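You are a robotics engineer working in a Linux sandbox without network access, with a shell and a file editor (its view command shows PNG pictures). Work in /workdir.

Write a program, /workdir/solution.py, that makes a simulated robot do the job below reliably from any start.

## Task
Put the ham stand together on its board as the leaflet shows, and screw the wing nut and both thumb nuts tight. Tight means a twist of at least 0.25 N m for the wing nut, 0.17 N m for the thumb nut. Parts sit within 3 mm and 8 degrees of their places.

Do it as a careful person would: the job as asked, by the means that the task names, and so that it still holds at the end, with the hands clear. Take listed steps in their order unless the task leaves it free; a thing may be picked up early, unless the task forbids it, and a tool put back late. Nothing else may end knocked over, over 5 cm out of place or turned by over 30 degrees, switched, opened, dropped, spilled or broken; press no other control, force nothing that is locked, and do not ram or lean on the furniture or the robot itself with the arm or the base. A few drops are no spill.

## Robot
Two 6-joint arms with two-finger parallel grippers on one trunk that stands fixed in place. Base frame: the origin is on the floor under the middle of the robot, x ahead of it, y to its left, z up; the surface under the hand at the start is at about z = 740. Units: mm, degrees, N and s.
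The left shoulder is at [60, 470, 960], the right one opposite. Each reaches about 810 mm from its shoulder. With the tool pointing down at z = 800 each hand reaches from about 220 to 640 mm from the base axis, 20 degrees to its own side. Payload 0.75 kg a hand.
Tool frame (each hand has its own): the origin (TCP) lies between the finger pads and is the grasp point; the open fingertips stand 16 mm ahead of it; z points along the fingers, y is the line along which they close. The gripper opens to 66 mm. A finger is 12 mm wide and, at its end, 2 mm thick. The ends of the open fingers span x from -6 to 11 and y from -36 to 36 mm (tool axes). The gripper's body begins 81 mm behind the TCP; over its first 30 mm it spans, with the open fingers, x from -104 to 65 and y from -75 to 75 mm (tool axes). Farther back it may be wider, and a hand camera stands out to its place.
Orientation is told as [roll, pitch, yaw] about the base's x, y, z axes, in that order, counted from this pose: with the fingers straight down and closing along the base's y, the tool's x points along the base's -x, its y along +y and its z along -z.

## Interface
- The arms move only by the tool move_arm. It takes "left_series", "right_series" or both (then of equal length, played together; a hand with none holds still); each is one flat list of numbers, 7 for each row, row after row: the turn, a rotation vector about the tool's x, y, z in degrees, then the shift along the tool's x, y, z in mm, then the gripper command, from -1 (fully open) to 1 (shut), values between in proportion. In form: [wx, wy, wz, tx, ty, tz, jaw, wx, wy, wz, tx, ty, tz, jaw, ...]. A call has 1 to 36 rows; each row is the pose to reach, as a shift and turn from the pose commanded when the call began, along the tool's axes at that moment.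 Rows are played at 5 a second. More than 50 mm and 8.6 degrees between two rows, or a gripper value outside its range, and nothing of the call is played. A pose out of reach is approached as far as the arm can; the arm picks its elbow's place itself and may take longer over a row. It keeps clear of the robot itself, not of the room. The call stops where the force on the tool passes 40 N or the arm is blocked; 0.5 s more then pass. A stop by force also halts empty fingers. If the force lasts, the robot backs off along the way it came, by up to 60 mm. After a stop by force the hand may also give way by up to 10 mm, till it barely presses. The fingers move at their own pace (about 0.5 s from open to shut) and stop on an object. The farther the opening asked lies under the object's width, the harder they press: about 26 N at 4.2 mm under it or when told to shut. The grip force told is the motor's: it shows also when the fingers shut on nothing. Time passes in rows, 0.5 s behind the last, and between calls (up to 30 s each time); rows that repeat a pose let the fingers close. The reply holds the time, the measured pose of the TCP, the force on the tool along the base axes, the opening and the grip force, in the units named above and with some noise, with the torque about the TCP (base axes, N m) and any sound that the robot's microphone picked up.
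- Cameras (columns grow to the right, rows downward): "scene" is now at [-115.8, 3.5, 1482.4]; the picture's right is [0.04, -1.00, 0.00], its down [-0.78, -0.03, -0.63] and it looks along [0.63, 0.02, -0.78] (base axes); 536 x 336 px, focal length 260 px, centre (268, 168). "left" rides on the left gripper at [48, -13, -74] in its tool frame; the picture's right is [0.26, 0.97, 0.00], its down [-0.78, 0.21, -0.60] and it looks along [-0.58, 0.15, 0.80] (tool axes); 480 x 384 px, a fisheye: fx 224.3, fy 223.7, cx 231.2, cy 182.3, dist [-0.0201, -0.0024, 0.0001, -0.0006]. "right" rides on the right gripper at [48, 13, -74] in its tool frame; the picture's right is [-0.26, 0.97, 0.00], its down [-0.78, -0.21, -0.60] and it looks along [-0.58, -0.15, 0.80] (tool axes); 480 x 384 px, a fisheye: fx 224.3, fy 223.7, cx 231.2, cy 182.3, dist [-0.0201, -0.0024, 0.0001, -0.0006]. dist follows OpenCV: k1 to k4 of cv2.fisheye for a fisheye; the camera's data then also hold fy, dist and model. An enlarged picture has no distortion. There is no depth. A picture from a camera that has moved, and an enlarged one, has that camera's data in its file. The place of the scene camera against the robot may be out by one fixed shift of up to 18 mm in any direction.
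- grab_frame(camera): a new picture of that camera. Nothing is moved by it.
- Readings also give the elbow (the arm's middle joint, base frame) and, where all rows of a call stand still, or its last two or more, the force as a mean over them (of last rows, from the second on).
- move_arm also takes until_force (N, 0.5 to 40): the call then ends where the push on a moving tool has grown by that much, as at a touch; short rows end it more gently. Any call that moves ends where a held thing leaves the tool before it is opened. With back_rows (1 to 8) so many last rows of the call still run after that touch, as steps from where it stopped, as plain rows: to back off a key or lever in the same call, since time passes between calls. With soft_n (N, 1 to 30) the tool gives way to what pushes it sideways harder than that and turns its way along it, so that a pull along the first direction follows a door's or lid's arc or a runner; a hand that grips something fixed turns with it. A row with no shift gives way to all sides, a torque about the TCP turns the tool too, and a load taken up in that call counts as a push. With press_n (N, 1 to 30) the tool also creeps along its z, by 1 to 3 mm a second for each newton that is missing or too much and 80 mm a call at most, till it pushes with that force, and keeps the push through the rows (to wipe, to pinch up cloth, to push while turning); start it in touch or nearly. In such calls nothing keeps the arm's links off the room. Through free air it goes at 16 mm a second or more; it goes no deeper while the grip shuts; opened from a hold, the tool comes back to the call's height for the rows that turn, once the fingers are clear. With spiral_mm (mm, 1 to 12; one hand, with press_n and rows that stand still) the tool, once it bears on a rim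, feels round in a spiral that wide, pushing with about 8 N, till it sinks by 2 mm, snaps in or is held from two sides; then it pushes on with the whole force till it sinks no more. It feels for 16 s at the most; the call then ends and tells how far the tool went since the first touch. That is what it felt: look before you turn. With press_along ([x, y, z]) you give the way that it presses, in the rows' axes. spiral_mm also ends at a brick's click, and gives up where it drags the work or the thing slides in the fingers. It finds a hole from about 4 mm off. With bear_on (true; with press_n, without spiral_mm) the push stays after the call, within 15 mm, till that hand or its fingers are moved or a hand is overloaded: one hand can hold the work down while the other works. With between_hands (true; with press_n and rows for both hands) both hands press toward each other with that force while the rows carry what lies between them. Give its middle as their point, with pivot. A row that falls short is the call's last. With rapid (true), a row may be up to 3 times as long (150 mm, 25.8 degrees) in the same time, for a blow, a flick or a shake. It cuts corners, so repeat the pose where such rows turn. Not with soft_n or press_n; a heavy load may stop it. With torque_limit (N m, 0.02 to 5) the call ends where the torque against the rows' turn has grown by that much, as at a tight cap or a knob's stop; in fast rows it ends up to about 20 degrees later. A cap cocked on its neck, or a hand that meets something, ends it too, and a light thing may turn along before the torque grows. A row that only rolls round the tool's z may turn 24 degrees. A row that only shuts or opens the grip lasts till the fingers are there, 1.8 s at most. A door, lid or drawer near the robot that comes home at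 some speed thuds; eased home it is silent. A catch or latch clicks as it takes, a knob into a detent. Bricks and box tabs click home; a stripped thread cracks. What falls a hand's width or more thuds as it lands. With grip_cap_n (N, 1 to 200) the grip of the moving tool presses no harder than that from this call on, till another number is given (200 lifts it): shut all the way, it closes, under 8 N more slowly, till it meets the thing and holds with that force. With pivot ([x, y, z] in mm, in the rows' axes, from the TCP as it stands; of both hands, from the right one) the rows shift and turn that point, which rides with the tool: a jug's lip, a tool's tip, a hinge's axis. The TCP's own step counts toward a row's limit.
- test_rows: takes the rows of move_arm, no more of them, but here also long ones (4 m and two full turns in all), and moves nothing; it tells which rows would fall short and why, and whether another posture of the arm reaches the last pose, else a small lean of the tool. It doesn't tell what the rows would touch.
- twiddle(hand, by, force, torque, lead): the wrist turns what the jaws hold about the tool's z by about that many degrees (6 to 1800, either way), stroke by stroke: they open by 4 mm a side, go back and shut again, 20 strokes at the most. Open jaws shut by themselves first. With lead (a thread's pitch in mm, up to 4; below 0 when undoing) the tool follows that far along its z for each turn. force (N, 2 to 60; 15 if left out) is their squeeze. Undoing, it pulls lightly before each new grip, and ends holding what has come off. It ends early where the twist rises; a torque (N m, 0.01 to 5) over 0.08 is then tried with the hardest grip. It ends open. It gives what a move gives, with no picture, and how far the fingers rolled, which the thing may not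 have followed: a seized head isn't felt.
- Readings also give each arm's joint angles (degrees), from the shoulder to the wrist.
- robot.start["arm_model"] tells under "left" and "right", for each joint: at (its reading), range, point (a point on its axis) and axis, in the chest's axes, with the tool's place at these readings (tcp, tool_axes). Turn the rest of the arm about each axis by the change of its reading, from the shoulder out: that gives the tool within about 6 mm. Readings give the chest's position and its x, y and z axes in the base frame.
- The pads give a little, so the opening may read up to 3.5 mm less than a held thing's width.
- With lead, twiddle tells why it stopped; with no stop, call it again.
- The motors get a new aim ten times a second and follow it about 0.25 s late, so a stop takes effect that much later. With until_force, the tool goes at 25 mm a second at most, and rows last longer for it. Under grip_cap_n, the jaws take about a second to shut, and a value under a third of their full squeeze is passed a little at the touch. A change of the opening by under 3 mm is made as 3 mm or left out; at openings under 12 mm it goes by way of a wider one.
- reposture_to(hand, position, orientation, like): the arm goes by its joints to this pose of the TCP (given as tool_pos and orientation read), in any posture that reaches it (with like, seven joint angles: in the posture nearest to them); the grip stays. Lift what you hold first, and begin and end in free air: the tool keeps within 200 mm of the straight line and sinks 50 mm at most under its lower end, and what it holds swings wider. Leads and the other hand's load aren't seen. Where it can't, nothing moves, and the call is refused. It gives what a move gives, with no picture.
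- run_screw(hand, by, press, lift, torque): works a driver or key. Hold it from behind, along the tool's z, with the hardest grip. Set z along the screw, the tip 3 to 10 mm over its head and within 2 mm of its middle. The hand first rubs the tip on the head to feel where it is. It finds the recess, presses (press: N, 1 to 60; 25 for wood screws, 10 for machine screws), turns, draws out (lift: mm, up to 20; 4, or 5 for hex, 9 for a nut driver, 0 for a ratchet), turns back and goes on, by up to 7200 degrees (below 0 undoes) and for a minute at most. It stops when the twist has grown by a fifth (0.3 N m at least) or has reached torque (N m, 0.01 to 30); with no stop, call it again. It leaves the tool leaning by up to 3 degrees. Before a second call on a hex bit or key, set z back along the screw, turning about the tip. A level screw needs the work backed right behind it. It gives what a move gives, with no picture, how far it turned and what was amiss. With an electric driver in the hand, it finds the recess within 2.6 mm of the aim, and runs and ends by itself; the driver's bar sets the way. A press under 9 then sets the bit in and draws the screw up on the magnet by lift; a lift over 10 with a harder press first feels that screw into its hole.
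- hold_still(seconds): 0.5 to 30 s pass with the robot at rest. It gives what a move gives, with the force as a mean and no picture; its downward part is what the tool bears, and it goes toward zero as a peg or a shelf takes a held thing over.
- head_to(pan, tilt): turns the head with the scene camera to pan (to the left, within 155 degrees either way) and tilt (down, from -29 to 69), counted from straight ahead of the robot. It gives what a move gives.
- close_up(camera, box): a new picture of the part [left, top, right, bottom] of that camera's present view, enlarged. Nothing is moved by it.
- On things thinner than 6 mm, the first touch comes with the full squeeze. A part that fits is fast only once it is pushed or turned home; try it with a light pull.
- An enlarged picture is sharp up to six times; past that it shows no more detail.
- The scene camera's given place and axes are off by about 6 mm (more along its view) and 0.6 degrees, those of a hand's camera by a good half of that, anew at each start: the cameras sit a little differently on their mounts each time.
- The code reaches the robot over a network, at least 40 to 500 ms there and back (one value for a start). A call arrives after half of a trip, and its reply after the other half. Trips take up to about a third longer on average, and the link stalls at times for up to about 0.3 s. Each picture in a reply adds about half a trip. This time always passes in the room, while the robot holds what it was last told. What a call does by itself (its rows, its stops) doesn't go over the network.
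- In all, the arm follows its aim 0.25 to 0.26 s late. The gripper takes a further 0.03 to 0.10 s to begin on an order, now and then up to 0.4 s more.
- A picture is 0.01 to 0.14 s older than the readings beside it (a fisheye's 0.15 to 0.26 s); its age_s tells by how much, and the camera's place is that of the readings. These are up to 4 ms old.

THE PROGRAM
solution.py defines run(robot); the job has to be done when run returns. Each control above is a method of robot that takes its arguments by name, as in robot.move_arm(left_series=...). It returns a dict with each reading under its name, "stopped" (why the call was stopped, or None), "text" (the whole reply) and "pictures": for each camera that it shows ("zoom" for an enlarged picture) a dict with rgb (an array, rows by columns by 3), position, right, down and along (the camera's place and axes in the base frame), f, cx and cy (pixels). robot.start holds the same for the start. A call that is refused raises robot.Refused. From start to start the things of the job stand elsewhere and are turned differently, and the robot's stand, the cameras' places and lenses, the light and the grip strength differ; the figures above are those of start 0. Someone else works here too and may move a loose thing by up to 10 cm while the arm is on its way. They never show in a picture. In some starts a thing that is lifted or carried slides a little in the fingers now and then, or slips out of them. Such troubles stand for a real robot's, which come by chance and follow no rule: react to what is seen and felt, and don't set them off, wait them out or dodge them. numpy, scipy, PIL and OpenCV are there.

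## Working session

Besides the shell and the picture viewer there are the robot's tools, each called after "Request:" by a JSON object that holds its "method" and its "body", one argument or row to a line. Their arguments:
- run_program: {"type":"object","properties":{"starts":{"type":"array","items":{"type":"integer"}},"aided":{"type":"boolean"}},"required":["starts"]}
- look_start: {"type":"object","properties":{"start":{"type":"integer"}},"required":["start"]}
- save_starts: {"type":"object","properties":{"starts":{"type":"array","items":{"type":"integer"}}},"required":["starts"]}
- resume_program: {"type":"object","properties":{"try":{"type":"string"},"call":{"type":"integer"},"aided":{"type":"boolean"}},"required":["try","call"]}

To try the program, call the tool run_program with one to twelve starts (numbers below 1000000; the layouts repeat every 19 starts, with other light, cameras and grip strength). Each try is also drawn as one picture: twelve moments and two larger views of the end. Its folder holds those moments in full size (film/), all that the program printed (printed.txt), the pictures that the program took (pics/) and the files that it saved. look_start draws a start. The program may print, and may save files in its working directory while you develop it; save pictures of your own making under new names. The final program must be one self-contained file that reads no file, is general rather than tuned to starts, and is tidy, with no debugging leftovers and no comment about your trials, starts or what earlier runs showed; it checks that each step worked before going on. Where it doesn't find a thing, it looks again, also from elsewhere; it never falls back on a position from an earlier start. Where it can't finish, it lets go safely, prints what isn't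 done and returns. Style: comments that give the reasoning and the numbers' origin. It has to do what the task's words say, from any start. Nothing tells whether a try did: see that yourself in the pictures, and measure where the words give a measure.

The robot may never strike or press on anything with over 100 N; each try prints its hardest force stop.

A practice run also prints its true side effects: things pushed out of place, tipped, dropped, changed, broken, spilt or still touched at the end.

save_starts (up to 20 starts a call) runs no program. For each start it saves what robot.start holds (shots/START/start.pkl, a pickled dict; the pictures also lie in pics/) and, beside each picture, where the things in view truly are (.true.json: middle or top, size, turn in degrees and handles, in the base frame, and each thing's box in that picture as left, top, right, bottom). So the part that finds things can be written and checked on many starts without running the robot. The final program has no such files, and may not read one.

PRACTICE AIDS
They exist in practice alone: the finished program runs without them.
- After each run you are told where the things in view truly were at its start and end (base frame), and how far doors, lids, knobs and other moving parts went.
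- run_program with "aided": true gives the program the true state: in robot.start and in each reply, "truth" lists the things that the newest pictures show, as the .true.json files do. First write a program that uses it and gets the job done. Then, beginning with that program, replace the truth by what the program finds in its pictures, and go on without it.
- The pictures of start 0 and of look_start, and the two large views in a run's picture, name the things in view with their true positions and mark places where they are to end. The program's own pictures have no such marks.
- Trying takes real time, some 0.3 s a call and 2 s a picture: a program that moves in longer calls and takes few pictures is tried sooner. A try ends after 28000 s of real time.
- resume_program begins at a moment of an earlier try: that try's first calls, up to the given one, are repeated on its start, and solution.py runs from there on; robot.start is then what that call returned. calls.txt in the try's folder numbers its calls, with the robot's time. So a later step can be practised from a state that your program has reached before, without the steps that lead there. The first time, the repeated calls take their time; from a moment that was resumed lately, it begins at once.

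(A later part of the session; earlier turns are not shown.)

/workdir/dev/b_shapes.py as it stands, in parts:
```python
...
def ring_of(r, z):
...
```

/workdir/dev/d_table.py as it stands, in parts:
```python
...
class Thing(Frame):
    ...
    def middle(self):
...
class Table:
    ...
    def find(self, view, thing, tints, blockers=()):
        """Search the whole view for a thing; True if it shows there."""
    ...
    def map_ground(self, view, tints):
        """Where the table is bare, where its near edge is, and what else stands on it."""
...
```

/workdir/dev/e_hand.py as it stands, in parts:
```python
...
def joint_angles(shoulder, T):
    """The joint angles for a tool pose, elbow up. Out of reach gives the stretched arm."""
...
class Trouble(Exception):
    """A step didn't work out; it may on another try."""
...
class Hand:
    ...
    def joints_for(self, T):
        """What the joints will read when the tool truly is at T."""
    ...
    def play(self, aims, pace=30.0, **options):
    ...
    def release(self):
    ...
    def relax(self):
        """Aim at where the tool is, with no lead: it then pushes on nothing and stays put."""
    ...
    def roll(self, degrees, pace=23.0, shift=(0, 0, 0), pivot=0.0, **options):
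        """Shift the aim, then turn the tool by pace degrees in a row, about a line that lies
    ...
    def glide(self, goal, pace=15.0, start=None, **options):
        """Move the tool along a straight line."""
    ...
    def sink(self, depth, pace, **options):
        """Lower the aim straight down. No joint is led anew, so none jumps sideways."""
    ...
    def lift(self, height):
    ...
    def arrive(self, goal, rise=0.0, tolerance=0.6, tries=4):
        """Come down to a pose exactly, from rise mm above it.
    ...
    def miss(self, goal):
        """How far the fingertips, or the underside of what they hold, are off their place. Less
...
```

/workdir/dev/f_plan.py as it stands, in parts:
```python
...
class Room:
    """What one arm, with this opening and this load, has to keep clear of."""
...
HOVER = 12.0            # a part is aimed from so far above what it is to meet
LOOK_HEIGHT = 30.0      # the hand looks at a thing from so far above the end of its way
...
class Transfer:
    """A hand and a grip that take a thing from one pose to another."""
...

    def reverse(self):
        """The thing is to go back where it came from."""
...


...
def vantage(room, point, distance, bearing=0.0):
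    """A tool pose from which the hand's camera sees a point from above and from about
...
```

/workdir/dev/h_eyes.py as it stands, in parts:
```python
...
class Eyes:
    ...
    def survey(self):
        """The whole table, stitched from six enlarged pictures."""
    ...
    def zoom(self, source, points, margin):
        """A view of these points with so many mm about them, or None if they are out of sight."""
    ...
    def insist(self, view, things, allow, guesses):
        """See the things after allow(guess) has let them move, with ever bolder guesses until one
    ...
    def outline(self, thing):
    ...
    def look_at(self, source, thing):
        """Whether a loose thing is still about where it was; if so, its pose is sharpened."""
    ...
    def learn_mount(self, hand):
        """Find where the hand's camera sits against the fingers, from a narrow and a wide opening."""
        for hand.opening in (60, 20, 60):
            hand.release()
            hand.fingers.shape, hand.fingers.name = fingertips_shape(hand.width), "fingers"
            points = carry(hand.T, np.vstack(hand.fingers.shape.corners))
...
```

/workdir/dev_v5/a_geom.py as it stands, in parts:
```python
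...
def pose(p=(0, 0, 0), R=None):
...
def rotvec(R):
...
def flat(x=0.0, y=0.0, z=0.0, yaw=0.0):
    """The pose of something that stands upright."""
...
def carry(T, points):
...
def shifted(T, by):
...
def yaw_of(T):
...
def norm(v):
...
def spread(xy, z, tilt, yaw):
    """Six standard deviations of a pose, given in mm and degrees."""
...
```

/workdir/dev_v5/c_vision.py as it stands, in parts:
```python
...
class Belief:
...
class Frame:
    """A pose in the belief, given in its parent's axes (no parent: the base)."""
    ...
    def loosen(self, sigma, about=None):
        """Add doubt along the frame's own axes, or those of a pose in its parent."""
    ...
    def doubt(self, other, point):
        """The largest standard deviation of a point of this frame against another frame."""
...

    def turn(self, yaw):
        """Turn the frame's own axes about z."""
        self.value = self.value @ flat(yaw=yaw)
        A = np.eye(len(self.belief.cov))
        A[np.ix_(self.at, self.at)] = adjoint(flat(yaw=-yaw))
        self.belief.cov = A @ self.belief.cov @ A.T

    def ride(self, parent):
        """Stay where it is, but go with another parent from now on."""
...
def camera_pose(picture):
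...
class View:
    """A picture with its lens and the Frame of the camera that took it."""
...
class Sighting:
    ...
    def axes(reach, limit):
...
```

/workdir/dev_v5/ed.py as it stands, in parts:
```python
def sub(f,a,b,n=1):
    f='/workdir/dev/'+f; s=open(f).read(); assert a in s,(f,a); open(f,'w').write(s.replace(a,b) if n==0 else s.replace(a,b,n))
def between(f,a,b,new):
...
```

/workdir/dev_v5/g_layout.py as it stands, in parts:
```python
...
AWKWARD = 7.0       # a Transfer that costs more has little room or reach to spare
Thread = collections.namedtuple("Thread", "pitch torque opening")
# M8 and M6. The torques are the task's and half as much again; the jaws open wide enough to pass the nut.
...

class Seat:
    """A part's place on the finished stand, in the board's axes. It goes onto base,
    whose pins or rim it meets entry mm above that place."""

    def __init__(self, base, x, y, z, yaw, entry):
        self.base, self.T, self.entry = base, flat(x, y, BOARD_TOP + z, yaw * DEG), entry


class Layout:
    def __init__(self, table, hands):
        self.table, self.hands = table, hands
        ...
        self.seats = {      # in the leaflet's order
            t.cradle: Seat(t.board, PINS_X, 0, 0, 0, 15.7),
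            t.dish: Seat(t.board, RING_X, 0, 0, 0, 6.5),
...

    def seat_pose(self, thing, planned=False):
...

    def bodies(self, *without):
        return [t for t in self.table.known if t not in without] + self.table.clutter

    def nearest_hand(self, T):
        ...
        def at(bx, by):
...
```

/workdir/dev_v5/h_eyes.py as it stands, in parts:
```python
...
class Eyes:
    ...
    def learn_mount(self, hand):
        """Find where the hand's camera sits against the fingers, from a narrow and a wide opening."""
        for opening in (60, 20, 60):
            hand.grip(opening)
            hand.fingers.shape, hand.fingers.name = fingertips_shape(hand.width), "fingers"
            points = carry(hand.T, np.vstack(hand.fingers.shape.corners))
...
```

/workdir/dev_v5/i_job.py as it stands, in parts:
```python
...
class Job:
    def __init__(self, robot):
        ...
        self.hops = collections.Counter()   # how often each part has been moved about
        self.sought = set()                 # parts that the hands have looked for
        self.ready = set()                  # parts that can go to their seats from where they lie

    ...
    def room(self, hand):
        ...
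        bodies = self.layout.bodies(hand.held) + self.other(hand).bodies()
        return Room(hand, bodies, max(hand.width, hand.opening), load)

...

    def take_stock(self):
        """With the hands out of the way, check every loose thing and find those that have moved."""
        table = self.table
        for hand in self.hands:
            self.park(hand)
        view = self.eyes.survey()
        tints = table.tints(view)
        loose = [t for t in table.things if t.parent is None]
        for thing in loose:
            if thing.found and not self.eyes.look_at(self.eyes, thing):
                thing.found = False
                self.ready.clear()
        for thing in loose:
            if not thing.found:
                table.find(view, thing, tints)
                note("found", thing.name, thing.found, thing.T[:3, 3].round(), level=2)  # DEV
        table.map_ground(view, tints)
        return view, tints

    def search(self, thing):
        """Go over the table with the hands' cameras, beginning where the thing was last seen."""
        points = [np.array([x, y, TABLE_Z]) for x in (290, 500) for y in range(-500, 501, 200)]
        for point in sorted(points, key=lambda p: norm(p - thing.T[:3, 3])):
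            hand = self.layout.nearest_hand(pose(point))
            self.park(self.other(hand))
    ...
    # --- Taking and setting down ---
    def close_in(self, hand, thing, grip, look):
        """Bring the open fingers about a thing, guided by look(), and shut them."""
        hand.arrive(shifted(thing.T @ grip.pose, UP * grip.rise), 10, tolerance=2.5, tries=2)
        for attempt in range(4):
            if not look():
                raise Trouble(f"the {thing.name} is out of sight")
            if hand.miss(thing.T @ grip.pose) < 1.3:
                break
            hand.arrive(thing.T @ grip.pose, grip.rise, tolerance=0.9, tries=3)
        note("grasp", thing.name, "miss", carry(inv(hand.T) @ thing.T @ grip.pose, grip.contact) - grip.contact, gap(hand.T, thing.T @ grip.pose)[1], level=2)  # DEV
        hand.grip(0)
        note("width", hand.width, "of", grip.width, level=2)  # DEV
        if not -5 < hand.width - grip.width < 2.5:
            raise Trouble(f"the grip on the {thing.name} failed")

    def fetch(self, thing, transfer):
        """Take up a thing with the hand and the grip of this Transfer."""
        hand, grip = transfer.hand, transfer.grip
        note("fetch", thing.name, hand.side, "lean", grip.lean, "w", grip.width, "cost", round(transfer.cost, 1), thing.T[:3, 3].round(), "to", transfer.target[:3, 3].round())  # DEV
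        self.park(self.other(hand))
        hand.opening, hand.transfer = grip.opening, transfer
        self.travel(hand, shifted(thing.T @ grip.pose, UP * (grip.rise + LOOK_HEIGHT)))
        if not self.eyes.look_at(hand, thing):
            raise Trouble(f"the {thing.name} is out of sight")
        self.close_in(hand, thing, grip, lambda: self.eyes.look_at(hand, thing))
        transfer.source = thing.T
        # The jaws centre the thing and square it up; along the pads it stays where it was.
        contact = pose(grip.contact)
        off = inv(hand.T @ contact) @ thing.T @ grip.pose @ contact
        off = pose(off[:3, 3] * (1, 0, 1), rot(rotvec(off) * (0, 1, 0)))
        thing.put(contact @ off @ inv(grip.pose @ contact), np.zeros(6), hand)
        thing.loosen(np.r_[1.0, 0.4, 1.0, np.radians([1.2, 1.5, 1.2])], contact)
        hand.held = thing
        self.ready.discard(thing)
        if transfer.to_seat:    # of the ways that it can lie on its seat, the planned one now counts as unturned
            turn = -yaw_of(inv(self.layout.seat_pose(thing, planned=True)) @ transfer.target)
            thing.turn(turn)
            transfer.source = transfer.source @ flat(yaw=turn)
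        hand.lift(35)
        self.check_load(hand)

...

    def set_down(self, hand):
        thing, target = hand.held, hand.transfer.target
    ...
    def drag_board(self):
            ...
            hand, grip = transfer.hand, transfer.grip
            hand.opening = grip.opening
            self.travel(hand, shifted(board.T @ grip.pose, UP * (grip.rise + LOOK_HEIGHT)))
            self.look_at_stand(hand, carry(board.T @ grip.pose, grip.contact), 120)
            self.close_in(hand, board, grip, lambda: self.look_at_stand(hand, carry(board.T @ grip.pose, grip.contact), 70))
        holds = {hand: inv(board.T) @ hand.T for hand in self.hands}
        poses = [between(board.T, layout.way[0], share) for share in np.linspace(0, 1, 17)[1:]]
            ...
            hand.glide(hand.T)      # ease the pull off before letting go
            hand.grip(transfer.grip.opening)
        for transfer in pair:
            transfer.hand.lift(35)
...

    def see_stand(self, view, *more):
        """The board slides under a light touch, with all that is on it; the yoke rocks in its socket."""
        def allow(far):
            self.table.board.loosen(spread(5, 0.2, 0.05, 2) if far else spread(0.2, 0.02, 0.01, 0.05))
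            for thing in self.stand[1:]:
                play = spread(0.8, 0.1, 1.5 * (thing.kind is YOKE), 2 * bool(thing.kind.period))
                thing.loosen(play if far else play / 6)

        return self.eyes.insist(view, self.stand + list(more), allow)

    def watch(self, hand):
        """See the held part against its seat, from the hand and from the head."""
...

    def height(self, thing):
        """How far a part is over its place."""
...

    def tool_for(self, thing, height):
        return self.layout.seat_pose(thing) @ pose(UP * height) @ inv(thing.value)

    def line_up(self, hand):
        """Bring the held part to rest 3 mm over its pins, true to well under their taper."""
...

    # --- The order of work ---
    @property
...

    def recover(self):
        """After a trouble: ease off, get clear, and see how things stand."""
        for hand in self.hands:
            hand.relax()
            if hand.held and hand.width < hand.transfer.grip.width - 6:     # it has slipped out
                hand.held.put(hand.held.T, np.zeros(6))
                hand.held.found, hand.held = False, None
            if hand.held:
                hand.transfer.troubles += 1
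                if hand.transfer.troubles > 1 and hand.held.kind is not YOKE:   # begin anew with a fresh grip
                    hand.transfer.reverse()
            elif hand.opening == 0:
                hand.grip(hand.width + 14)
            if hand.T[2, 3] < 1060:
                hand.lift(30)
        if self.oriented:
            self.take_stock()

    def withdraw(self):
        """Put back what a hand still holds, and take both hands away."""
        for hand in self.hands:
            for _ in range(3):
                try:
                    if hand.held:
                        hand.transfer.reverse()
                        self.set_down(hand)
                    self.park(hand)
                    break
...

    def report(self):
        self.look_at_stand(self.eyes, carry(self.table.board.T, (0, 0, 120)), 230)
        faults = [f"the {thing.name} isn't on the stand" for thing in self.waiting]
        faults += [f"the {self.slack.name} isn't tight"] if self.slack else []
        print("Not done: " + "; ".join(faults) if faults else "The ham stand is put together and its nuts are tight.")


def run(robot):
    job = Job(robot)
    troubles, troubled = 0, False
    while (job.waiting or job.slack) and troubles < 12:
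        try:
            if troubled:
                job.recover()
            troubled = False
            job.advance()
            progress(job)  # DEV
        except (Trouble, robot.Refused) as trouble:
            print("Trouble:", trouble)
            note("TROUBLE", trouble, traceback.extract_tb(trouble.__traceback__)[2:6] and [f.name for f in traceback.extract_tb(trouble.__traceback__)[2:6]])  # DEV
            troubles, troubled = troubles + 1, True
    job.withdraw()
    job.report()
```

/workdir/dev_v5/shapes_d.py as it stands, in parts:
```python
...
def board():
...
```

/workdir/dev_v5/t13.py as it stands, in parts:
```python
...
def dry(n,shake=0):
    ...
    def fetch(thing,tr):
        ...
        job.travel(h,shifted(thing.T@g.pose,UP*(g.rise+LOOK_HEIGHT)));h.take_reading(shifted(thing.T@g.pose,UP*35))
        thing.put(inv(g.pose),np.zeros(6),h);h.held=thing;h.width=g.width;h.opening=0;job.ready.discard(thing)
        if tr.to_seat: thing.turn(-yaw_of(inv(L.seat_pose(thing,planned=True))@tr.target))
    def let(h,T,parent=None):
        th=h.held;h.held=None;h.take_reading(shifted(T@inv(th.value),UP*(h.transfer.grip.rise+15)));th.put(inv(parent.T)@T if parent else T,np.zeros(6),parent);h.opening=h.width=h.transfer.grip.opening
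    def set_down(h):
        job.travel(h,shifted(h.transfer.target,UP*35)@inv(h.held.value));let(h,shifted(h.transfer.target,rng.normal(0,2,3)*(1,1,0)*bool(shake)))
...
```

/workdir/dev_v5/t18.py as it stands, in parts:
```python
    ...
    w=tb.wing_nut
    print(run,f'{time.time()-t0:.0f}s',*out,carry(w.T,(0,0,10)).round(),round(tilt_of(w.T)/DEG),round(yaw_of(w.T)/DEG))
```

```bash
cd /workdir/dev; python3 - <<'EOF'
from ed import *
f='g_layout.py'
between(f,'Thread = collections','class Seat:','''# M8 and M6: the pitch; how high over its seat a nut stands when the thread takes; the task's
# torque and half as much again; an opening that passes the nut; and where on the pads the nut
# is held: a round one rolls off their edge unless it is near their middle.
Thread = collections.namedtuple("Thread", "pitch length torque opening pad_x")
THREADS = {WING_NUT: Thread(1.25, 7.5, 0.38, 52, 0.0), THUMB_NUT: Thread(1.0, 5.2, 0.26, 44, 3.0)}


''')
between(f,'class Seat:','class Layout:','''class Seat:
    """A part's place on the finished stand, in the board's axes. It goes onto base, whose pins or
    rim it meets entry mm above that place. There it has some play, in mm and in degrees of turn."""

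    def __init__(self, base, x, y, z, yaw, entry, play):
        self.base, self.T, self.entry = base, flat(x, y, BOARD_TOP + z, yaw * DEG), entry
        self.play = spread(play[0], 0.15, 0.2, play[1])


''')
between(f,'            t.cradle: Seat','        }\n','''            t.cradle: Seat(t.board, PINS_X, 0, 0, 0, 15.7, (0.6, 1.0)),
            t.dish: Seat(t.board, RING_X, 0, 0, 0, 6.5, (1.0, 0.0)),
            t.upright: Seat(t.board, ROD_X, 0, 0, 0, 178, (0.7, 1.5)),
            t.arm: Seat(t.board, ROD_X + 15, 0, 140, 0, 38, (0.7, 1.5)),
            t.wing_nut: Seat(t.board, ROD_X, 0, 160, 0, 18, (0.15, 3.0)),
            t.yoke: Seat(t.arm, SOCKET_X, 0, 142, 0, 18, (0.5, 2.5)),
            t.bar: Seat(t.yoke, SOCKET_X, 0, 222, 90, 24, (0.6, 1.0)),
            t.nuts[0]: Seat(t.yoke, SOCKET_X, 36, 234, 0, 12, (0.15, 0.0)),
            t.nuts[1]: Seat(t.yoke, SOCKET_X, -36, 234, 0, 12, (0.15, 0.0)),
''')
sub(f,'''    def bodies(self, *without):''','''    def offset(self, thing):
        return inv(self.seat_pose(thing)) @ thing.T

    def height(self, thing):
        """How far a part is over its place."""
        return self.offset(thing)[2, 3]

    def settle(self, thing, height=0.0):
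        """Take a part to be on its seat, anywhere within its play. A nut keeps its turn."""
        seat = self.seats[thing]
        turn = yaw_of(self.offset(thing)) if thing.kind in THREADS else 0.0
        thing.put(inv(seat.base.T) @ self.seat_pose(thing) @ flat(z=height, yaw=turn), seat.play, seat.base)

    def bodies(self, *without):''')

f='i_job.py'
sub(f,'''        return Room(hand, bodies, max(hand.width, hand.opening), load)''','''        return Room(hand, bodies, max(hand.width, 0 if hand.shut else hand.opening), load)''')
sub(f,'''        self.sought = set()                 # parts that the hands have looked for
''','''        self.misses = collections.Counter() # how often a hand didn't see a part where it was expected
        self.sought = set()                 # parts that the hands have looked for
''')
between(f,'    def take_stock(self):','    def search(self','''    def take_stock(self):
        """With the hands out of the way, check every thing and find those that have moved."""
        table = self.table
        for hand in self.hands:
            self.park(hand)
        view = self.eyes.survey()
        tints = table.tints(view)
        loose = [t for t in table.things if t.parent is None]
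        for thing in loose:
            if thing.found and not self.eyes.look_at(self.eyes, thing):
                thing.found = False
        lost = [t for t in loose if not t.found]
        for thing in lost:
            if self.misses[thing] % 3 < 2:      # if the hand keeps missing what the head finds, let it search
                table.find(view, thing, tints)
            note("found", thing.name, thing.found, thing.T[:3, 3].round(), level=2)  # DEV
        table.map_ground(view, tints)
        if lost:
            self.ready.clear()
        if table.board in lost and self.oriented and len(self.stand) == 1:
            self.layout.plan_board()
        return view, tints

''')
between(f,'    def close_in(self','    def set_down(self','''    def close_in(self, hand, thing, grip, look):
        """Bring the open fingers about a thing, guided by look(), and shut them."""
        def behold():
            if not look():
                self.misses[thing] += 1
                thing.found = thing in self.stand
                raise Trouble(f"the {thing.name} is out of sight")

        hand.opening = grip.opening
        self.travel(hand, shifted(thing.T @ grip.pose, UP * (grip.rise + LOOK_HEIGHT)))
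        behold()
        hand.arrive(shifted(thing.T @ grip.pose, UP * grip.rise), 10, tolerance=2.5, tries=2)
        for attempt in range(4):
            behold()
            if hand.miss(thing.T @ grip.pose) < 1.4 + 0.3 * attempt:
                break
            hand.arrive(thing.T @ grip.pose, grip.rise, tolerance=1.2, tries=3)
        note("grasp", thing.name, "miss", carry(inv(hand.T) @ thing.T @ grip.pose, grip.contact) - grip.contact, gap(hand.T, thing.T @ grip.pose)[1], level=2)  # DEV
        hand.grip()
        note("width", hand.width, "of", grip.width, STATE.reply[hand.side + "_finger_force"], level=2)  # DEV
        if not -5 < hand.width - grip.width < 2.5:
            raise Trouble(f"the grip on the {thing.name} failed")

    def take(self, thing, transfer):
        """Get hold of a thing with the hand and the grip of this Transfer."""
        hand, grip = transfer.hand, transfer.grip
        self.close_in(hand, thing, grip, lambda: self.eyes.look_at(hand, thing))
        # The jaws centre the thing and square it up; along the pads it stays where it was.
        contact = pose(grip.contact)
        off = inv(hand.T @ contact) @ thing.T @ grip.pose @ contact
        off = pose(off[:3, 3] * (1, 0, 1), rot(rotvec(off) * (0, 1, 0)))
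        thing.put(contact @ off @ inv(grip.pose @ contact), np.zeros(6), hand)
        thing.loosen(np.r_[1.0, 0.4, 1.0, np.radians([1.2, 1.5, 1.2])], contact)
        hand.held, hand.transfer = thing, transfer

    def fetch(self, thing, transfer):
        hand = transfer.hand
        note("fetch", thing.name, hand.side, "lean", transfer.grip.lean, "w", transfer.grip.width, "cost", round(transfer.cost, 1), thing.T[:3, 3].round(), "to", transfer.target[:3, 3].round())  # DEV
        self.park(self.other(hand))
        self.take(thing, transfer)
        self.ready.discard(thing)
        if transfer.to_seat:    # of the ways that it can lie on its seat, the planned one now counts as unturned
            turn = -yaw_of(inv(self.layout.seat_pose(thing, planned=True)) @ transfer.target)
            thing.turn(turn)
            transfer.turn(turn)
        hand.lift(35)
        self.check_load(hand)

    def check_load(self, hand, view=None):
        """See how the held thing lies; it can slide along the pads and turn between them."""
        thing, contact = hand.held, pose(hand.transfer.grip.contact)
        still, loose = np.array([(0.5, 0.03, 0.5, 0.1, 0.8, 0.2), (4, 0.3, 4, 3, 7, 3)]) * np.repeat((1, DEG), 3)

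        def allow(guess):
            sigma, slide, turn = guess
            thing.value = contact @ pose(R=rot((0, turn * DEG, 0))) @ inv(contact) @ thing.value @ flat(z=slide)
            thing.loosen(sigma, contact)

        slides = [s for s in (0, -12, 12, -24, 24, -36, 36) if abs(s) < thing.kind.height / 2]
        guesses = [(still, 0, 0)] + [(loose, slide, turn) for turn in (0, -18, 18) for slide in slides]
        if not self.eyes.insist(view or self.eyes.zoom(hand, self.eyes.outline(thing), 18), [thing], allow, guesses):
            raise Trouble(f"the {thing.name} isn't in the hand as it should be")
        note("in hand", carry(hand.held.value, (0, 0, 0)).round(1), round(hand.width, 1), level=3)  # DEV

    def let_go(self, hand, parent=None):
        hand.relax()    # or the push would drive the fingertips into the ground
        thing, hand.held = hand.held, None
        thing.ride(parent)
        thing.loosen(spread(1.0, 1.0, 1.0, 1.5 * bool(thing.kind.period)))
        hand.release()
        hand.lift(max(hand.transfer.grip.rise, self.eyes.outline(thing)[:, 2].max() - hand.T[2, 3] + FINGERTIP) + 15)

''')
sub(f,'''            hand.opening = grip.opening
            self.travel(hand, shifted(board.T @ grip.pose, UP * (grip.rise + LOOK_HEIGHT)))
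            self.look_at_stand(hand, carry(board.T @ grip.pose, grip.contact), 120)
            self.close_in(hand, board, grip, lambda: self.look_at_stand(hand, carry(board.T @ grip.pose, grip.contact), 70))
''','''            self.close_in(hand, board, grip, lambda: self.look_at_stand(hand, carry(board.T @ grip.pose, grip.contact), 80))
''')
sub(f,'''            hand.grip(transfer.grip.opening)
        for transfer in pair:''','''            hand.release()
        for transfer in pair:''')
between(f,'    def see_stand(self','    def watch(self','''    def see_stand(self, view, *more):
        """The board slides under a light touch, with all that is on it, and the parts shift in their play."""
        def allow(share):
            self.table.board.loosen(spread(5, 0.2, 0.05, 2) * share ** 2)
            for thing in self.stand[1:]:
                thing.loosen(self.layout.seats[thing].play * share)

        return self.eyes.insist(view, self.stand + list(more), allow, (0.2, 1.0))

''')
between(f,'    def height(self, thing):','    def tool_for','')
between(f,'    def line_up(self','    # --- The order of work','''    def line_up(self, hand, aside):
        """Bring the held part to rest 3 mm over its pins, true to about half of what their taper catches."""
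        thing = hand.held
        entry, tolerance = self.layout.seats[thing].entry, 0.7 if thing.kind in THREADS else 1.0
        for attempt in range(7):
            self.watch(hand)
            goal = shifted(self.tool_for(thing, entry + 3), aside)
            note("line up", thing.name, self.layout.offset(thing)[:3, 3] - UP * entry, "miss", round(hand.miss(goal), 2), "doubt", thing.doubt(self.layout.seats[thing].base, thing.T[:3, 3]), level=2)  # DEV
            if hand.miss(goal) < tolerance + 0.1 * attempt:
                return
            hand.arrive(goal, HOVER - 3, tolerance=0.8 * tolerance)

    def bring(self, hand):
        """Carry the held part over its seat."""
        thing = hand.held
        seat = self.layout.seats[thing]
        if thing.kind in THREADS:       # wound back, for a whole first stroke
            seat.T = seat.T @ flat(yaw=joint_angles(hand.shoulder, self.tool_for(thing, seat.entry))[5] + WRIST_SWING * DEG)
        if thing.kind in (ARM, BAR):    # these hide their seats from the hand's camera: look from beside first
            self.travel(hand, self.tool_for(thing, seat.entry + HOVER + 10) @ pose((0, -60 * hand.sign, 0)))
            self.watch(hand)
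        self.travel(hand, self.tool_for(thing, seat.entry + HOVER))

    def enter(self, hand):
        """Get the held part onto its pins. If it lands on their tips, try a little to each side."""
        thing, layout = hand.held, self.layout
        entry = layout.seats[thing].entry
        for aside in [(0, 0, 0)] * 2 + ring_of(1.4, 0)[::2]:
            self.line_up(hand, aside)
            hand.sink(layout.height(thing) - entry + 8, 3.0)
            note("entered", thing.name, layout.offset(thing)[:3, 3], "of", entry, hand.upthrust, level=2)  # DEV
            if layout.height(thing) < entry - 2.5:
                return
            hand.lift(HOVER)
        raise Trouble(f"the {thing.name} doesn't go on")

    def lower(self, hand):
        """Slide the held part down to its seat, or a nut to its thread. A pin's tip catches in the
        hole when the part is pushed aside; it comes free when the hand eases off."""
        thing, layout = hand.held, self.layout
        rest = THREADS[thing.kind].length if thing.kind in THREADS else 0.0
        for _ in range(12):
            height, caught = layout.height(thing) - rest, False
            if height > 12:
                try:
                    hand.glide(self.tool_for(thing, rest + max(8, height - 55)), 5.0, until_force=8)
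                except Stopped:
                    caught = True
            else:
                self.touch_down(hand, max(0.0, height))
            self.watch(hand)
            note("lowered", thing.name, layout.offset(thing)[:3, 3], rotvec(layout.offset(thing)) / DEG, hand.upthrust, level=2)  # DEV
            if height <= 12 and layout.height(thing) - rest < 2:
                return
            if caught or height <= 12:
                hand.relax()
                hand.lift(4)

    def fit(self, hand):
        thing, transfer = hand.held, hand.transfer
        self.bring(hand)
        self.enter(hand)
        for attempt in range(3):
            if attempt:     # it hangs on its pins: take hold again
                self.take(thing, transfer)
                self.stand.remove(thing)
            # On its pins a part must not be carried off. Whatever happens, it is let go and looked at.
            with contextlib.suppress(Trouble):
                self.lower(hand)
                if thing.kind in THREADS:       # half a turn under the push takes the thread
                    hand.roll(180, 8.0, pivot=thing.value[0, 3], torque_limit=0.15)
            self.stand.append(thing)
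            self.slack = thing if thing.kind in THREADS else None
            self.let_go(hand, self.layout.seats[thing].base)
            if not any([self.inspect(source, thing) for source in (hand, self.eyes)]):
                raise Trouble(f"the {thing.name} doesn't show on its seat")
            note("fitted", thing.name, self.layout.offset(thing)[:3, 3], rotvec(self.layout.offset(thing)) / DEG)  # DEV
            if self.slack or self.layout.height(thing) < 2.2:
                return self.shake()
        raise Trouble(f"the {thing.name} doesn't go down")

    def inspect(self, source, thing):
        """Whether a part shows on the stand: where it is believed to be, or else on its seat."""
        def allow(guess):
            if guess:
                self.layout.settle(thing)
                thing.loosen(spread(0.5, guess, 1.0, 0))

        view = self.eyes.zoom(source, self.eyes.outline(thing), 35)
        self.see_stand(view)
        return self.eyes.insist(view, [thing], allow, (0, 2, 10))

    def shake(self):
        """After a push on the stand, all its parts lie somewhere in their play."""
        height = self.slack and np.clip(self.layout.height(self.slack), 0, self.layout.seats[self.slack].entry)
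        for thing in self.stand[1:]:
            self.layout.settle(thing, height if thing is self.slack else 0.0)
        if self.slack:
            self.slack.loosen(spread(0, 1.0, 0, 10 * bool(self.slack.kind.period)))
        self.table.board.loosen(spread(1.0, 0, 0, 0.3))

    # --- Screwing the nuts down ---
    def turning_pose(self, hand, nut):
        """The tool about the nut and wound back, the fingertips 4.5 mm over the nut's seat.
        From there the pads reach the nut all the way down. The wings lie between the fingers."""
        T = self.layout.seat_pose(nut) @ flat(z=4.5 + FINGERTIP, yaw=yaw_of(self.layout.offset(nut))) @ pose(R=DOWN)
        wound = joint_angles(hand.shoulder, T)[5] + WRIST_SWING * DEG
        return T @ flat(yaw=-wound + (wound % nut.kind.period if nut.kind.period else 0)) @ flat(-THREADS[nut.kind].pad_x)

    def wind_back(self, hand, nut):
        """Open the jaws, turn them back, and bring them true to the nut as it is seen."""
        hand.release()
        for attempt in range(4):
            goal = self.turning_pose(hand, nut)
            off, turn = goal[:3, 3] - hand.T[:3, 3], (hand.joints_for(goal)[5] - hand.q[5]) / DEG
            note("wound", self.layout.offset(nut)[:3, 3], "yoke", yaw_of(self.layout.offset(self.table.yoke)) / DEG, "hand", -off @ goal[:3, :3], round(turn), level=2)  # DEV
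            if attempt and norm(off) < 2.0 and abs(turn) < 6:
                return
            if abs(turn) > 6:   # the rolling shakes the joints loose, so they follow even a small shift
                hand.roll(turn, shift=off)
            else:
                hand.arrive(goal, 6, tolerance=1.2)
                hand.relax()
            if not self.look_at_stand(hand, nut.middle, 55):
                raise Trouble(f"the {nut.name} is out of sight")

    def stroke(self, hand, nut, slow):
        """Turn the nut until the wrist is at its end or the twist rises; True on the latter.
        A quick stroke overshoots its limit, so that is set low."""
        thread, start = THREADS[nut.kind], hand.q[5]
        pace = 3.0 if slow else 8.0 if thread.pad_x else 23.0
        hand.grip()
        if self.layout.height(nut) > thread.length - 0.5:   # the thread may not have taken yet
            hand.sink(3, 3.0)
        met = hand.roll(min(WRIST_SWING - start / DEG, 30 * pace), pace, pivot=thread.pad_x,
                        torque_limit=thread.torque if slow else 0.12)
        turned = hand.q[5] - start
        nut.value = nut.value @ flat(z=-thread.pitch * turned / (2 * np.pi), yaw=-turned)
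        self.shake()
        return met

    def tighten(self, nut):
        hand, rise = self.layout.nearest_hand(nut.T), nut.kind.height + 15
        hand.opening = THREADS[nut.kind].opening
        self.travel(hand, shifted(self.turning_pose(hand, nut), UP * rise))
        self.look_at_stand(hand, nut.middle, 55)
        hand.arrive(self.turning_pose(hand, nut), rise, tolerance=1.2)
        hand.relax()
        slow = False
        for _ in range(22):     # twice what the thread's length takes
            self.wind_back(hand, nut)
            met = self.stroke(hand, nut, slow)
            if met and slow:
                break
            slow = met
        else:
            raise Trouble(f"the {nut.name} doesn't get tight")
        hand.release()
        hand.lift(rise)
        self.inspect(hand, nut)
        note("tight", nut.name, self.layout.offset(nut)[:3, 3], "yoke", yaw_of(self.layout.offset(self.table.yoke)) / DEG)  # DEV
        if self.layout.height(nut) > 2.5:
            raise Trouble(f"the {nut.name} binds above its seat")
        self.slack = None
        self.shake()

''')
between(f,'    def recover(self):','    def withdraw','''    def recover(self):
        """After a trouble: ease off, get clear, and see how things stand."""
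        for hand in self.hands:
            hand.relax()
            if hand.held and hand.width < hand.transfer.grip.width - 6:     # it has slipped out
                self.lose(hand.held)
                hand.held = None
            if hand.held:
                hand.transfer.troubles += 1
                if hand.transfer.troubles > 1 and hand.held.kind is not YOKE:   # begin anew with a fresh grip
                    hand.transfer.reverse()
            elif hand.shut:
                hand.release()
            if hand.T[2, 3] < 1060:
                hand.lift(30)
        if self.oriented:
            self.take_stock()
            last = self.stand[-1]
            if last is not self.table.board and not self.inspect(self.eyes, last):
                self.lose(self.stand.pop())
                self.slack = None

    def lose(self, thing):
        thing.put(thing.T, np.zeros(6))
        thing.found = False

''')
between(f,'    def report(self):','',  '''    def report(self):
        """Hold each part against the task's measures, as far as the head's camera can tell."""
        faults = [f"the {thing.name} isn't on the stand" for thing in self.waiting]
        for thing in self.stand[1:]:
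            seen = self.inspect(self.eyes, thing)
            mm, degrees = gap(self.layout.offset(thing), np.eye(4))
            note("report", thing.name, seen, self.layout.offset(thing)[:3, 3], degrees)  # DEV
            if thing is self.slack:
                faults.append(f"the {thing.name} isn't tight")
            elif not seen or mm > 3 or (degrees > 8 and thing.kind not in THREADS):
                faults.append(f"the {thing.name} doesn't show in its place")
        print("Not done: " + "; ".join(faults) if faults else "The ham stand is put together and its nuts are tight.")


def run(robot):
    job = Job(robot)
    troubles, troubled = collections.Counter(), False     # counted by how far the job had got
    while (job.waiting or job.slack) and max(troubles.values(), default=0) < 6:
        try:
            if troubled:
                job.recover()
            troubled = False
            job.advance()
            progress(job)  # DEV
        except (Trouble, robot.Refused) as trouble:
            print("Trouble:", trouble)
            note("TROUBLE", trouble, [f.name for f in traceback.extract_tb(trouble.__traceback__)[2:6]])  # DEV
            troubles[len(job.stand), job.slack] += 1
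            troubled = True
            if troubles[len(job.stand), job.slack] >= 3: break  # DEV
    job.withdraw()
    job.report()
''')
f='f_plan.py'
sub(f,'''    def reverse(self):''','''    def turn(self, yaw):
        """Go along with a turn of the thing's own axes."""
        self.grip = copy.copy(self.grip)
        self.grip.pose = flat(yaw=-yaw) @ self.grip.pose
        self.source = self.source @ flat(yaw=yaw)

    def reverse(self):''')
EOF
grep -n "self.height(\|\.grip(\|transfer.source\|\.source" [a-k]_*.py
```

```text
f_plan.py:204:        self.cost, self.hand, self.grip, self.source, self.target = cost, hand, grip, source, target
f_plan.py:211:        self.source = self.source @ flat(yaw=yaw)
f_plan.py:215:        self.target, self.to_seat = self.source, False
i_job.py:139:        hand.grip()
i_job.py:411:        hand.grip()
```

```bash
cd /workdir/dev; python3 - <<'EOF'
from ed import *
f='i_job.py'
sub(f,'''        # The jaws centre the thing and square''','''        transfer.source = thing.T
        # The jaws centre the thing and square''')
sub(f,'''            if layout.height(thing) < entry - 2.5:
                return
''','''            self.watch(hand)
            if layout.height(thing) < entry - 2.5:
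                return
''')
between(f,'        for _ in range(12):\n            height, caught','    def fit(self','''        for _ in range(8):
            if layout.height(thing) < rest + 12:
                break
            try:
                hand.glide(self.tool_for(thing, max(rest + 7, layout.height(thing) - 60)), 5.0, until_force=8)
            except Stopped:
                hand.relax()
                hand.lift(4)
            self.watch(hand)
            note("lowered", thing.name, layout.offset(thing)[:3, 3], rotvec(layout.offset(thing)) / DEG, hand.upthrust, level=2)  # DEV
        for attempt in range(3):
            if attempt:
                hand.relax()
                hand.lift(4)
            self.touch_down(hand, np.clip(layout.height(thing) - rest, 0, 12))
            self.watch(hand)
            note("down", thing.name, layout.offset(thing)[:3, 3], rotvec(layout.offset(thing)) / DEG, hand.upthrust, level=2)  # DEV
            if layout.height(thing) < rest + 2:
                return

''')
sub(f,'''        slow = False
        for _ in range(22):     # twice what the thread's length takes
            self.wind_back(hand, nut)
            met = self.stroke(hand, nut, slow)
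''','''        slow, turns = False, 0.0
        for _ in range(22):     # twice what the thread's length takes
            self.wind_back(hand, nut)
            start = hand.q[5]
            met = self.stroke(hand, nut, slow)
            turns += (hand.q[5] - start) / (2 * np.pi)
''')
sub(f,'''        if self.layout.height(nut) > 2.5:
''','''        if self.layout.height(nut) > 2.5 and turns < 3.5:   # it takes five to six to get there
''')
sub(f,'''note("tight", nut.name,''','''note("tight", nut.name, turns,''')
sub(f,'''            if last is not self.table.board and not self.inspect(self.eyes, last):''','''            if last is not self.table.board and not self.confirm(last):''')
sub(f,'''    def shake(self):''','''    def confirm(self, thing):
        """Whether a part shows on the stand, to the head or else to a hand from close by."""
        if self.inspect(self.eyes, thing):
            return True
        hand = self.layout.nearest_hand(thing.T)
        goal = vantage(self.room(hand), thing.middle, 150)
        if goal is not None:
            self.travel(hand, goal)
        return self.inspect(hand, thing)

    def shake(self):''')
f='g_layout.py'
sub(f,'''        """Take a part to be on its seat, anywhere within its play. A nut keeps its turn."""
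        seat = self.seats[thing]
        turn = yaw_of(self.offset(thing)) if thing.kind in THREADS else 0.0
''','''        """Take a part to be on its seat, turned as it was last seen, give or take its play."""
        seat, turn = self.seats[thing], yaw_of(self.offset(thing))
''')
f='h_eyes.py'
sub(f,'''        for hand.opening in (60, 20, 60):
''','''        for opening in (60, 20, 60):
            hand.opening = opening
''')
f='t13.py'
sub(f,'h.width=g.width;h.opening=0;','h.width=g.width;h.shut=True;')
sub(f,'h.opening=h.width=h.transfer.grip.opening\n','h.opening=h.width=h.transfer.grip.opening;h.shut=False\n')
EOF
ls /tmp/found*.pkl | wc -l; cat t14.py | head -20; cat x1.py; python3 t18.py 023_start40 023_start50 011_start31 010_start21
```

```text
19
from t13 import *
def top(n,job=None,v=None,k=1.75):
    if job is None:
        job,v=make(n);job.layout.plan_board()
    tb=job.table
    x,y=np.mgrid[760:150:-k,760:-660:-k];im=v.colour(v.project(np.dstack([x,y,0*x+TABLE_Z]))).astype(np.uint8)[...,::-1].copy()
    px=lambda p:np.c_[(760-p[:,1])/k,(760-p[:,0])/k].round().astype(np.int32)
    def draw(b,c):
        for cs in b.shape.corners: cv2.polylines(im,[cv2.convexHull(px(carry(b.T,cs)))],True,c,1)
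    for b in tb.clutter: draw(b,(0,0,255))
    for t in tb.known: draw(t,(0,255,255))
    for B in job.layout.way: draw(Body(B,tb.board.shape),(255,255,0))
    cv2.line(im,tuple(px(np.array([[tb.edge,760]]))[0]),tuple(px(np.array([[tb.edge,-660]]))[0]),(0,255,0))
    for p in tb.free_places(20): cv2.circle(im,tuple(px(p[None])[0]),0,(255,0,0))
    cv2.putText(im,str(n),(5,25),0,1,(255,255,255),2);return im
if __name__=='__main__':
    ims=[top(int(n)) for n in sys.argv[1:]]
    cv2.imwrite('/tmp/m.jpg',np.vstack([np.hstack(ims[i:i+2]) for i in range(0,len(ims),2)]),[1,90])


def script(robot):
    global Job
    job = resumed(robot, "RUNS")
    Job = lambda robot: job
    _run(robot)
023_start40 16s board:0.9 tray:0.93 tray:0.94 uprig:0.89 arm:0.96 dish:0.68 cradl:0.77 yoke:0.77 clamp:0.87 wing :0.62 thumb:0.97 thumb:0.91 [584. 352. 752.] 29 1
023_start50 13s board:0.9 tray:0.97 tray:0.92 uprig:0.79 arm:0.96 dish:0.64 cradl:0.81 yoke:0.7 clamp:0.89 wing :0.73 thumb:0.9 thumb:0.9 [478. 420. 752.] 21 -24
011_start31 12s board:0.91 tray:0.99 tray:0.95 uprig:0.85 arm:0.95 dish:0.78 cradl:0.8 yoke:0.74 clamp:0.91 wing :0.7 thumb:0.84 thumb:0.84 [493. 414. 753.] 25 -22
010_start21 13s board:0.93 tray:0.95 tray:0.94 uprig:0.91 arm:0.95 dish:0.67 cradl:0.77 yoke:0.79 clamp:0.91 wing :0.77 thumb:0.96 thumb:0.86 [604. 324. 752.] 29 -1
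```

```bash
cd /workdir/dev; cat t12.py; cat > t19.py <<'EOF'
# false positives: look for one more of each small kind
from t18 import *
for run in sys.argv[1:]:
    P=survey(run);b=Belief();cam=Frame(b,camera_pose(P),spread(12,12,.6,.6));v=View(P,cam);tb=Table(b);tints=tb.tints(v);out=[];t0=time.time()
    extra=[Thing(b,k) for k in (WING_NUT,THUMB_NUT,BAR,DISH,YOKE,CRADLE)]
    prog.note=lambda *a,**k:out.append(f'{a[2]:.2f}')
    for th in tb.things: tb.find(v,th,tints)
    out.append('|')
    for th in extra: tb.find(v,th,tints)
    print(run,f'{time.time()-t0:.0f}s',*out,flush=True)
EOF
nproc; (python3 t19.py $(cd ../runs; ls -d 010_start* ) > /tmp/a.txt &  sleep 1; python3 t19.py $(cd ../runs; ls -d 011_start*) > /tmp/b.txt; wait); cat /tmp/a.txt /tmp/b.txt
```

```text
from t13 import *
for n in (10,13,17):
    job,v=make(n);t=job.table;L=job.layout;L.plan_board([t.bar,t.wing_nut,*t.nuts]);b=t.board;goal=L.way[0];h=job.hands[0]
    print(n,b.T[:3,3],goal[:3,3],L.plan_drag())
    for g in ROD_GRIPS:
        if g.opening<30: continue
        s=strain(h,b.T@g.pose,g.rise+30),strain(h,goal@g.pose,g.rise)
        if max(s)<9:
            c=[Room(h,B,g.opening).crowding(T@g.pose,g.rise+r) for B,T,r in(([b],b.T,30),(t.clutter,b.T,30),(L.bodies(b),b.T,30),(L.bodies(b)+[Body(goal,b.shape)],goal,0))]
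            print('  ',g.lean,round(np.degrees(np.arctan2(g.pose[1,1],g.pose[0,1]))),np.round(s),np.round(c))
2
010_start19 26s 0.92 0.95 0.92 0.92 0.97 0.78 0.81 0.85 0.98 0.77 0.94 0.79 | 0.49 0.42 0.56 0.00 0.68 0.48
010_start20 22s 0.92 1.00 0.94 0.92 0.94 0.69 0.81 0.70 0.87 0.70 0.87 0.77 | 0.59 0.41 0.52 0.00 0.49 0.39
010_start21 24s 0.93 0.95 0.94 0.91 0.95 0.67 0.77 0.79 0.91 0.77 0.96 0.86 | 0.48 0.00 0.55 0.00 0.60 0.42
010_start22 25s 0.90 0.93 0.93 0.82 0.95 0.64 0.80 0.83 0.90 0.72 0.97 0.81 | 0.51 0.00 0.60 0.00 0.67 0.43
010_start23 23s 0.93 0.99 0.93 0.94 0.96 0.77 0.86 0.75 0.87 0.82 0.95 0.89 | 0.58 0.36 0.50 0.00 0.61 0.39
010_start24 25s 0.91 1.00 0.92 0.92 0.95 0.73 0.77 0.75 0.93 0.77 0.97 0.83 | 0.54 0.37 0.51 0.00 0.56 0.43
010_start25 23s 0.92 0.95 0.95 0.94 0.96 0.74 0.81 0.69 0.95 0.76 0.83 0.77 | 0.64 0.37 0.50 0.00 0.59 0.36
010_start26 25s 0.90 0.97 0.95 0.92 0.95 0.76 0.79 0.82 0.87 0.64 0.96 0.81 | 0.54 0.00 0.55 0.00 0.66 0.43
010_start27 24s 0.92 0.94 0.88 0.90 0.94 0.78 0.84 0.75 0.94 0.89 0.83 0.82 | 0.60 0.47 0.50 0.00 0.59 0.44
010_start28 25s 0.90 0.95 0.94 0.91 0.95 0.69 0.80 0.77 0.87 0.76 0.95 0.89 | 0.50 0.00 0.51 0.00 0.62 0.32
011_start29 24s 0.89 0.95 0.92 0.90 0.93 0.65 0.86 0.83 0.91 0.73 0.96 0.89 | 0.60 0.32 0.61 0.00 0.65 0.36
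011_start30 23s 0.91 0.94 0.93 0.92 0.96 0.73 0.85 0.83 0.86 0.79 0.92 0.73 | 0.58 0.44 0.67 0.00 0.51 0.40
011_start31 20s 0.91 0.99 0.95 0.85 0.95 0.78 0.80 0.74 0.91 0.70 0.84 0.84 | 0.64 0.36 0.51 0.00 0.54 0.35
011_start32 24s 0.92 0.99 0.93 0.92 0.95 0.71 0.82 0.80 0.87 0.67 0.91 0.84 | 0.57 0.38 0.60 0.00 0.65 0.38
011_start33 25s 0.93 0.99 0.95 0.96 0.95 0.65 0.79 0.76 0.90 0.79 0.92 0.91 | 0.62 0.41 0.52 0.00 0.63 0.38
011_start34 26s 0.89 0.94 0.92 0.92 0.94 0.74 0.76 0.76 0.92 0.76 0.89 0.82 | 0.53 0.37 0.51 0.00 0.63 0.40
011_start35 26s 0.89 0.95 0.92 0.92 0.95 0.71 0.79 0.75 0.92 0.83 0.95 0.86 | 0.48 0.00 0.55 0.00 0.61 0.37
011_start36 22s 0.93 0.97 0.95 0.93 0.95 0.64 0.83 0.84 0.94 0.80 0.99 0.89 | 0.61 0.40 0.63 0.00 0.66 0.37
011_start37 23s 0.92 0.94 0.92 0.93 0.94 0.74 0.85 0.77 0.85 0.82 0.83 0.83 | 0.59 0.47 0.49 0.00 0.65 0.34
```

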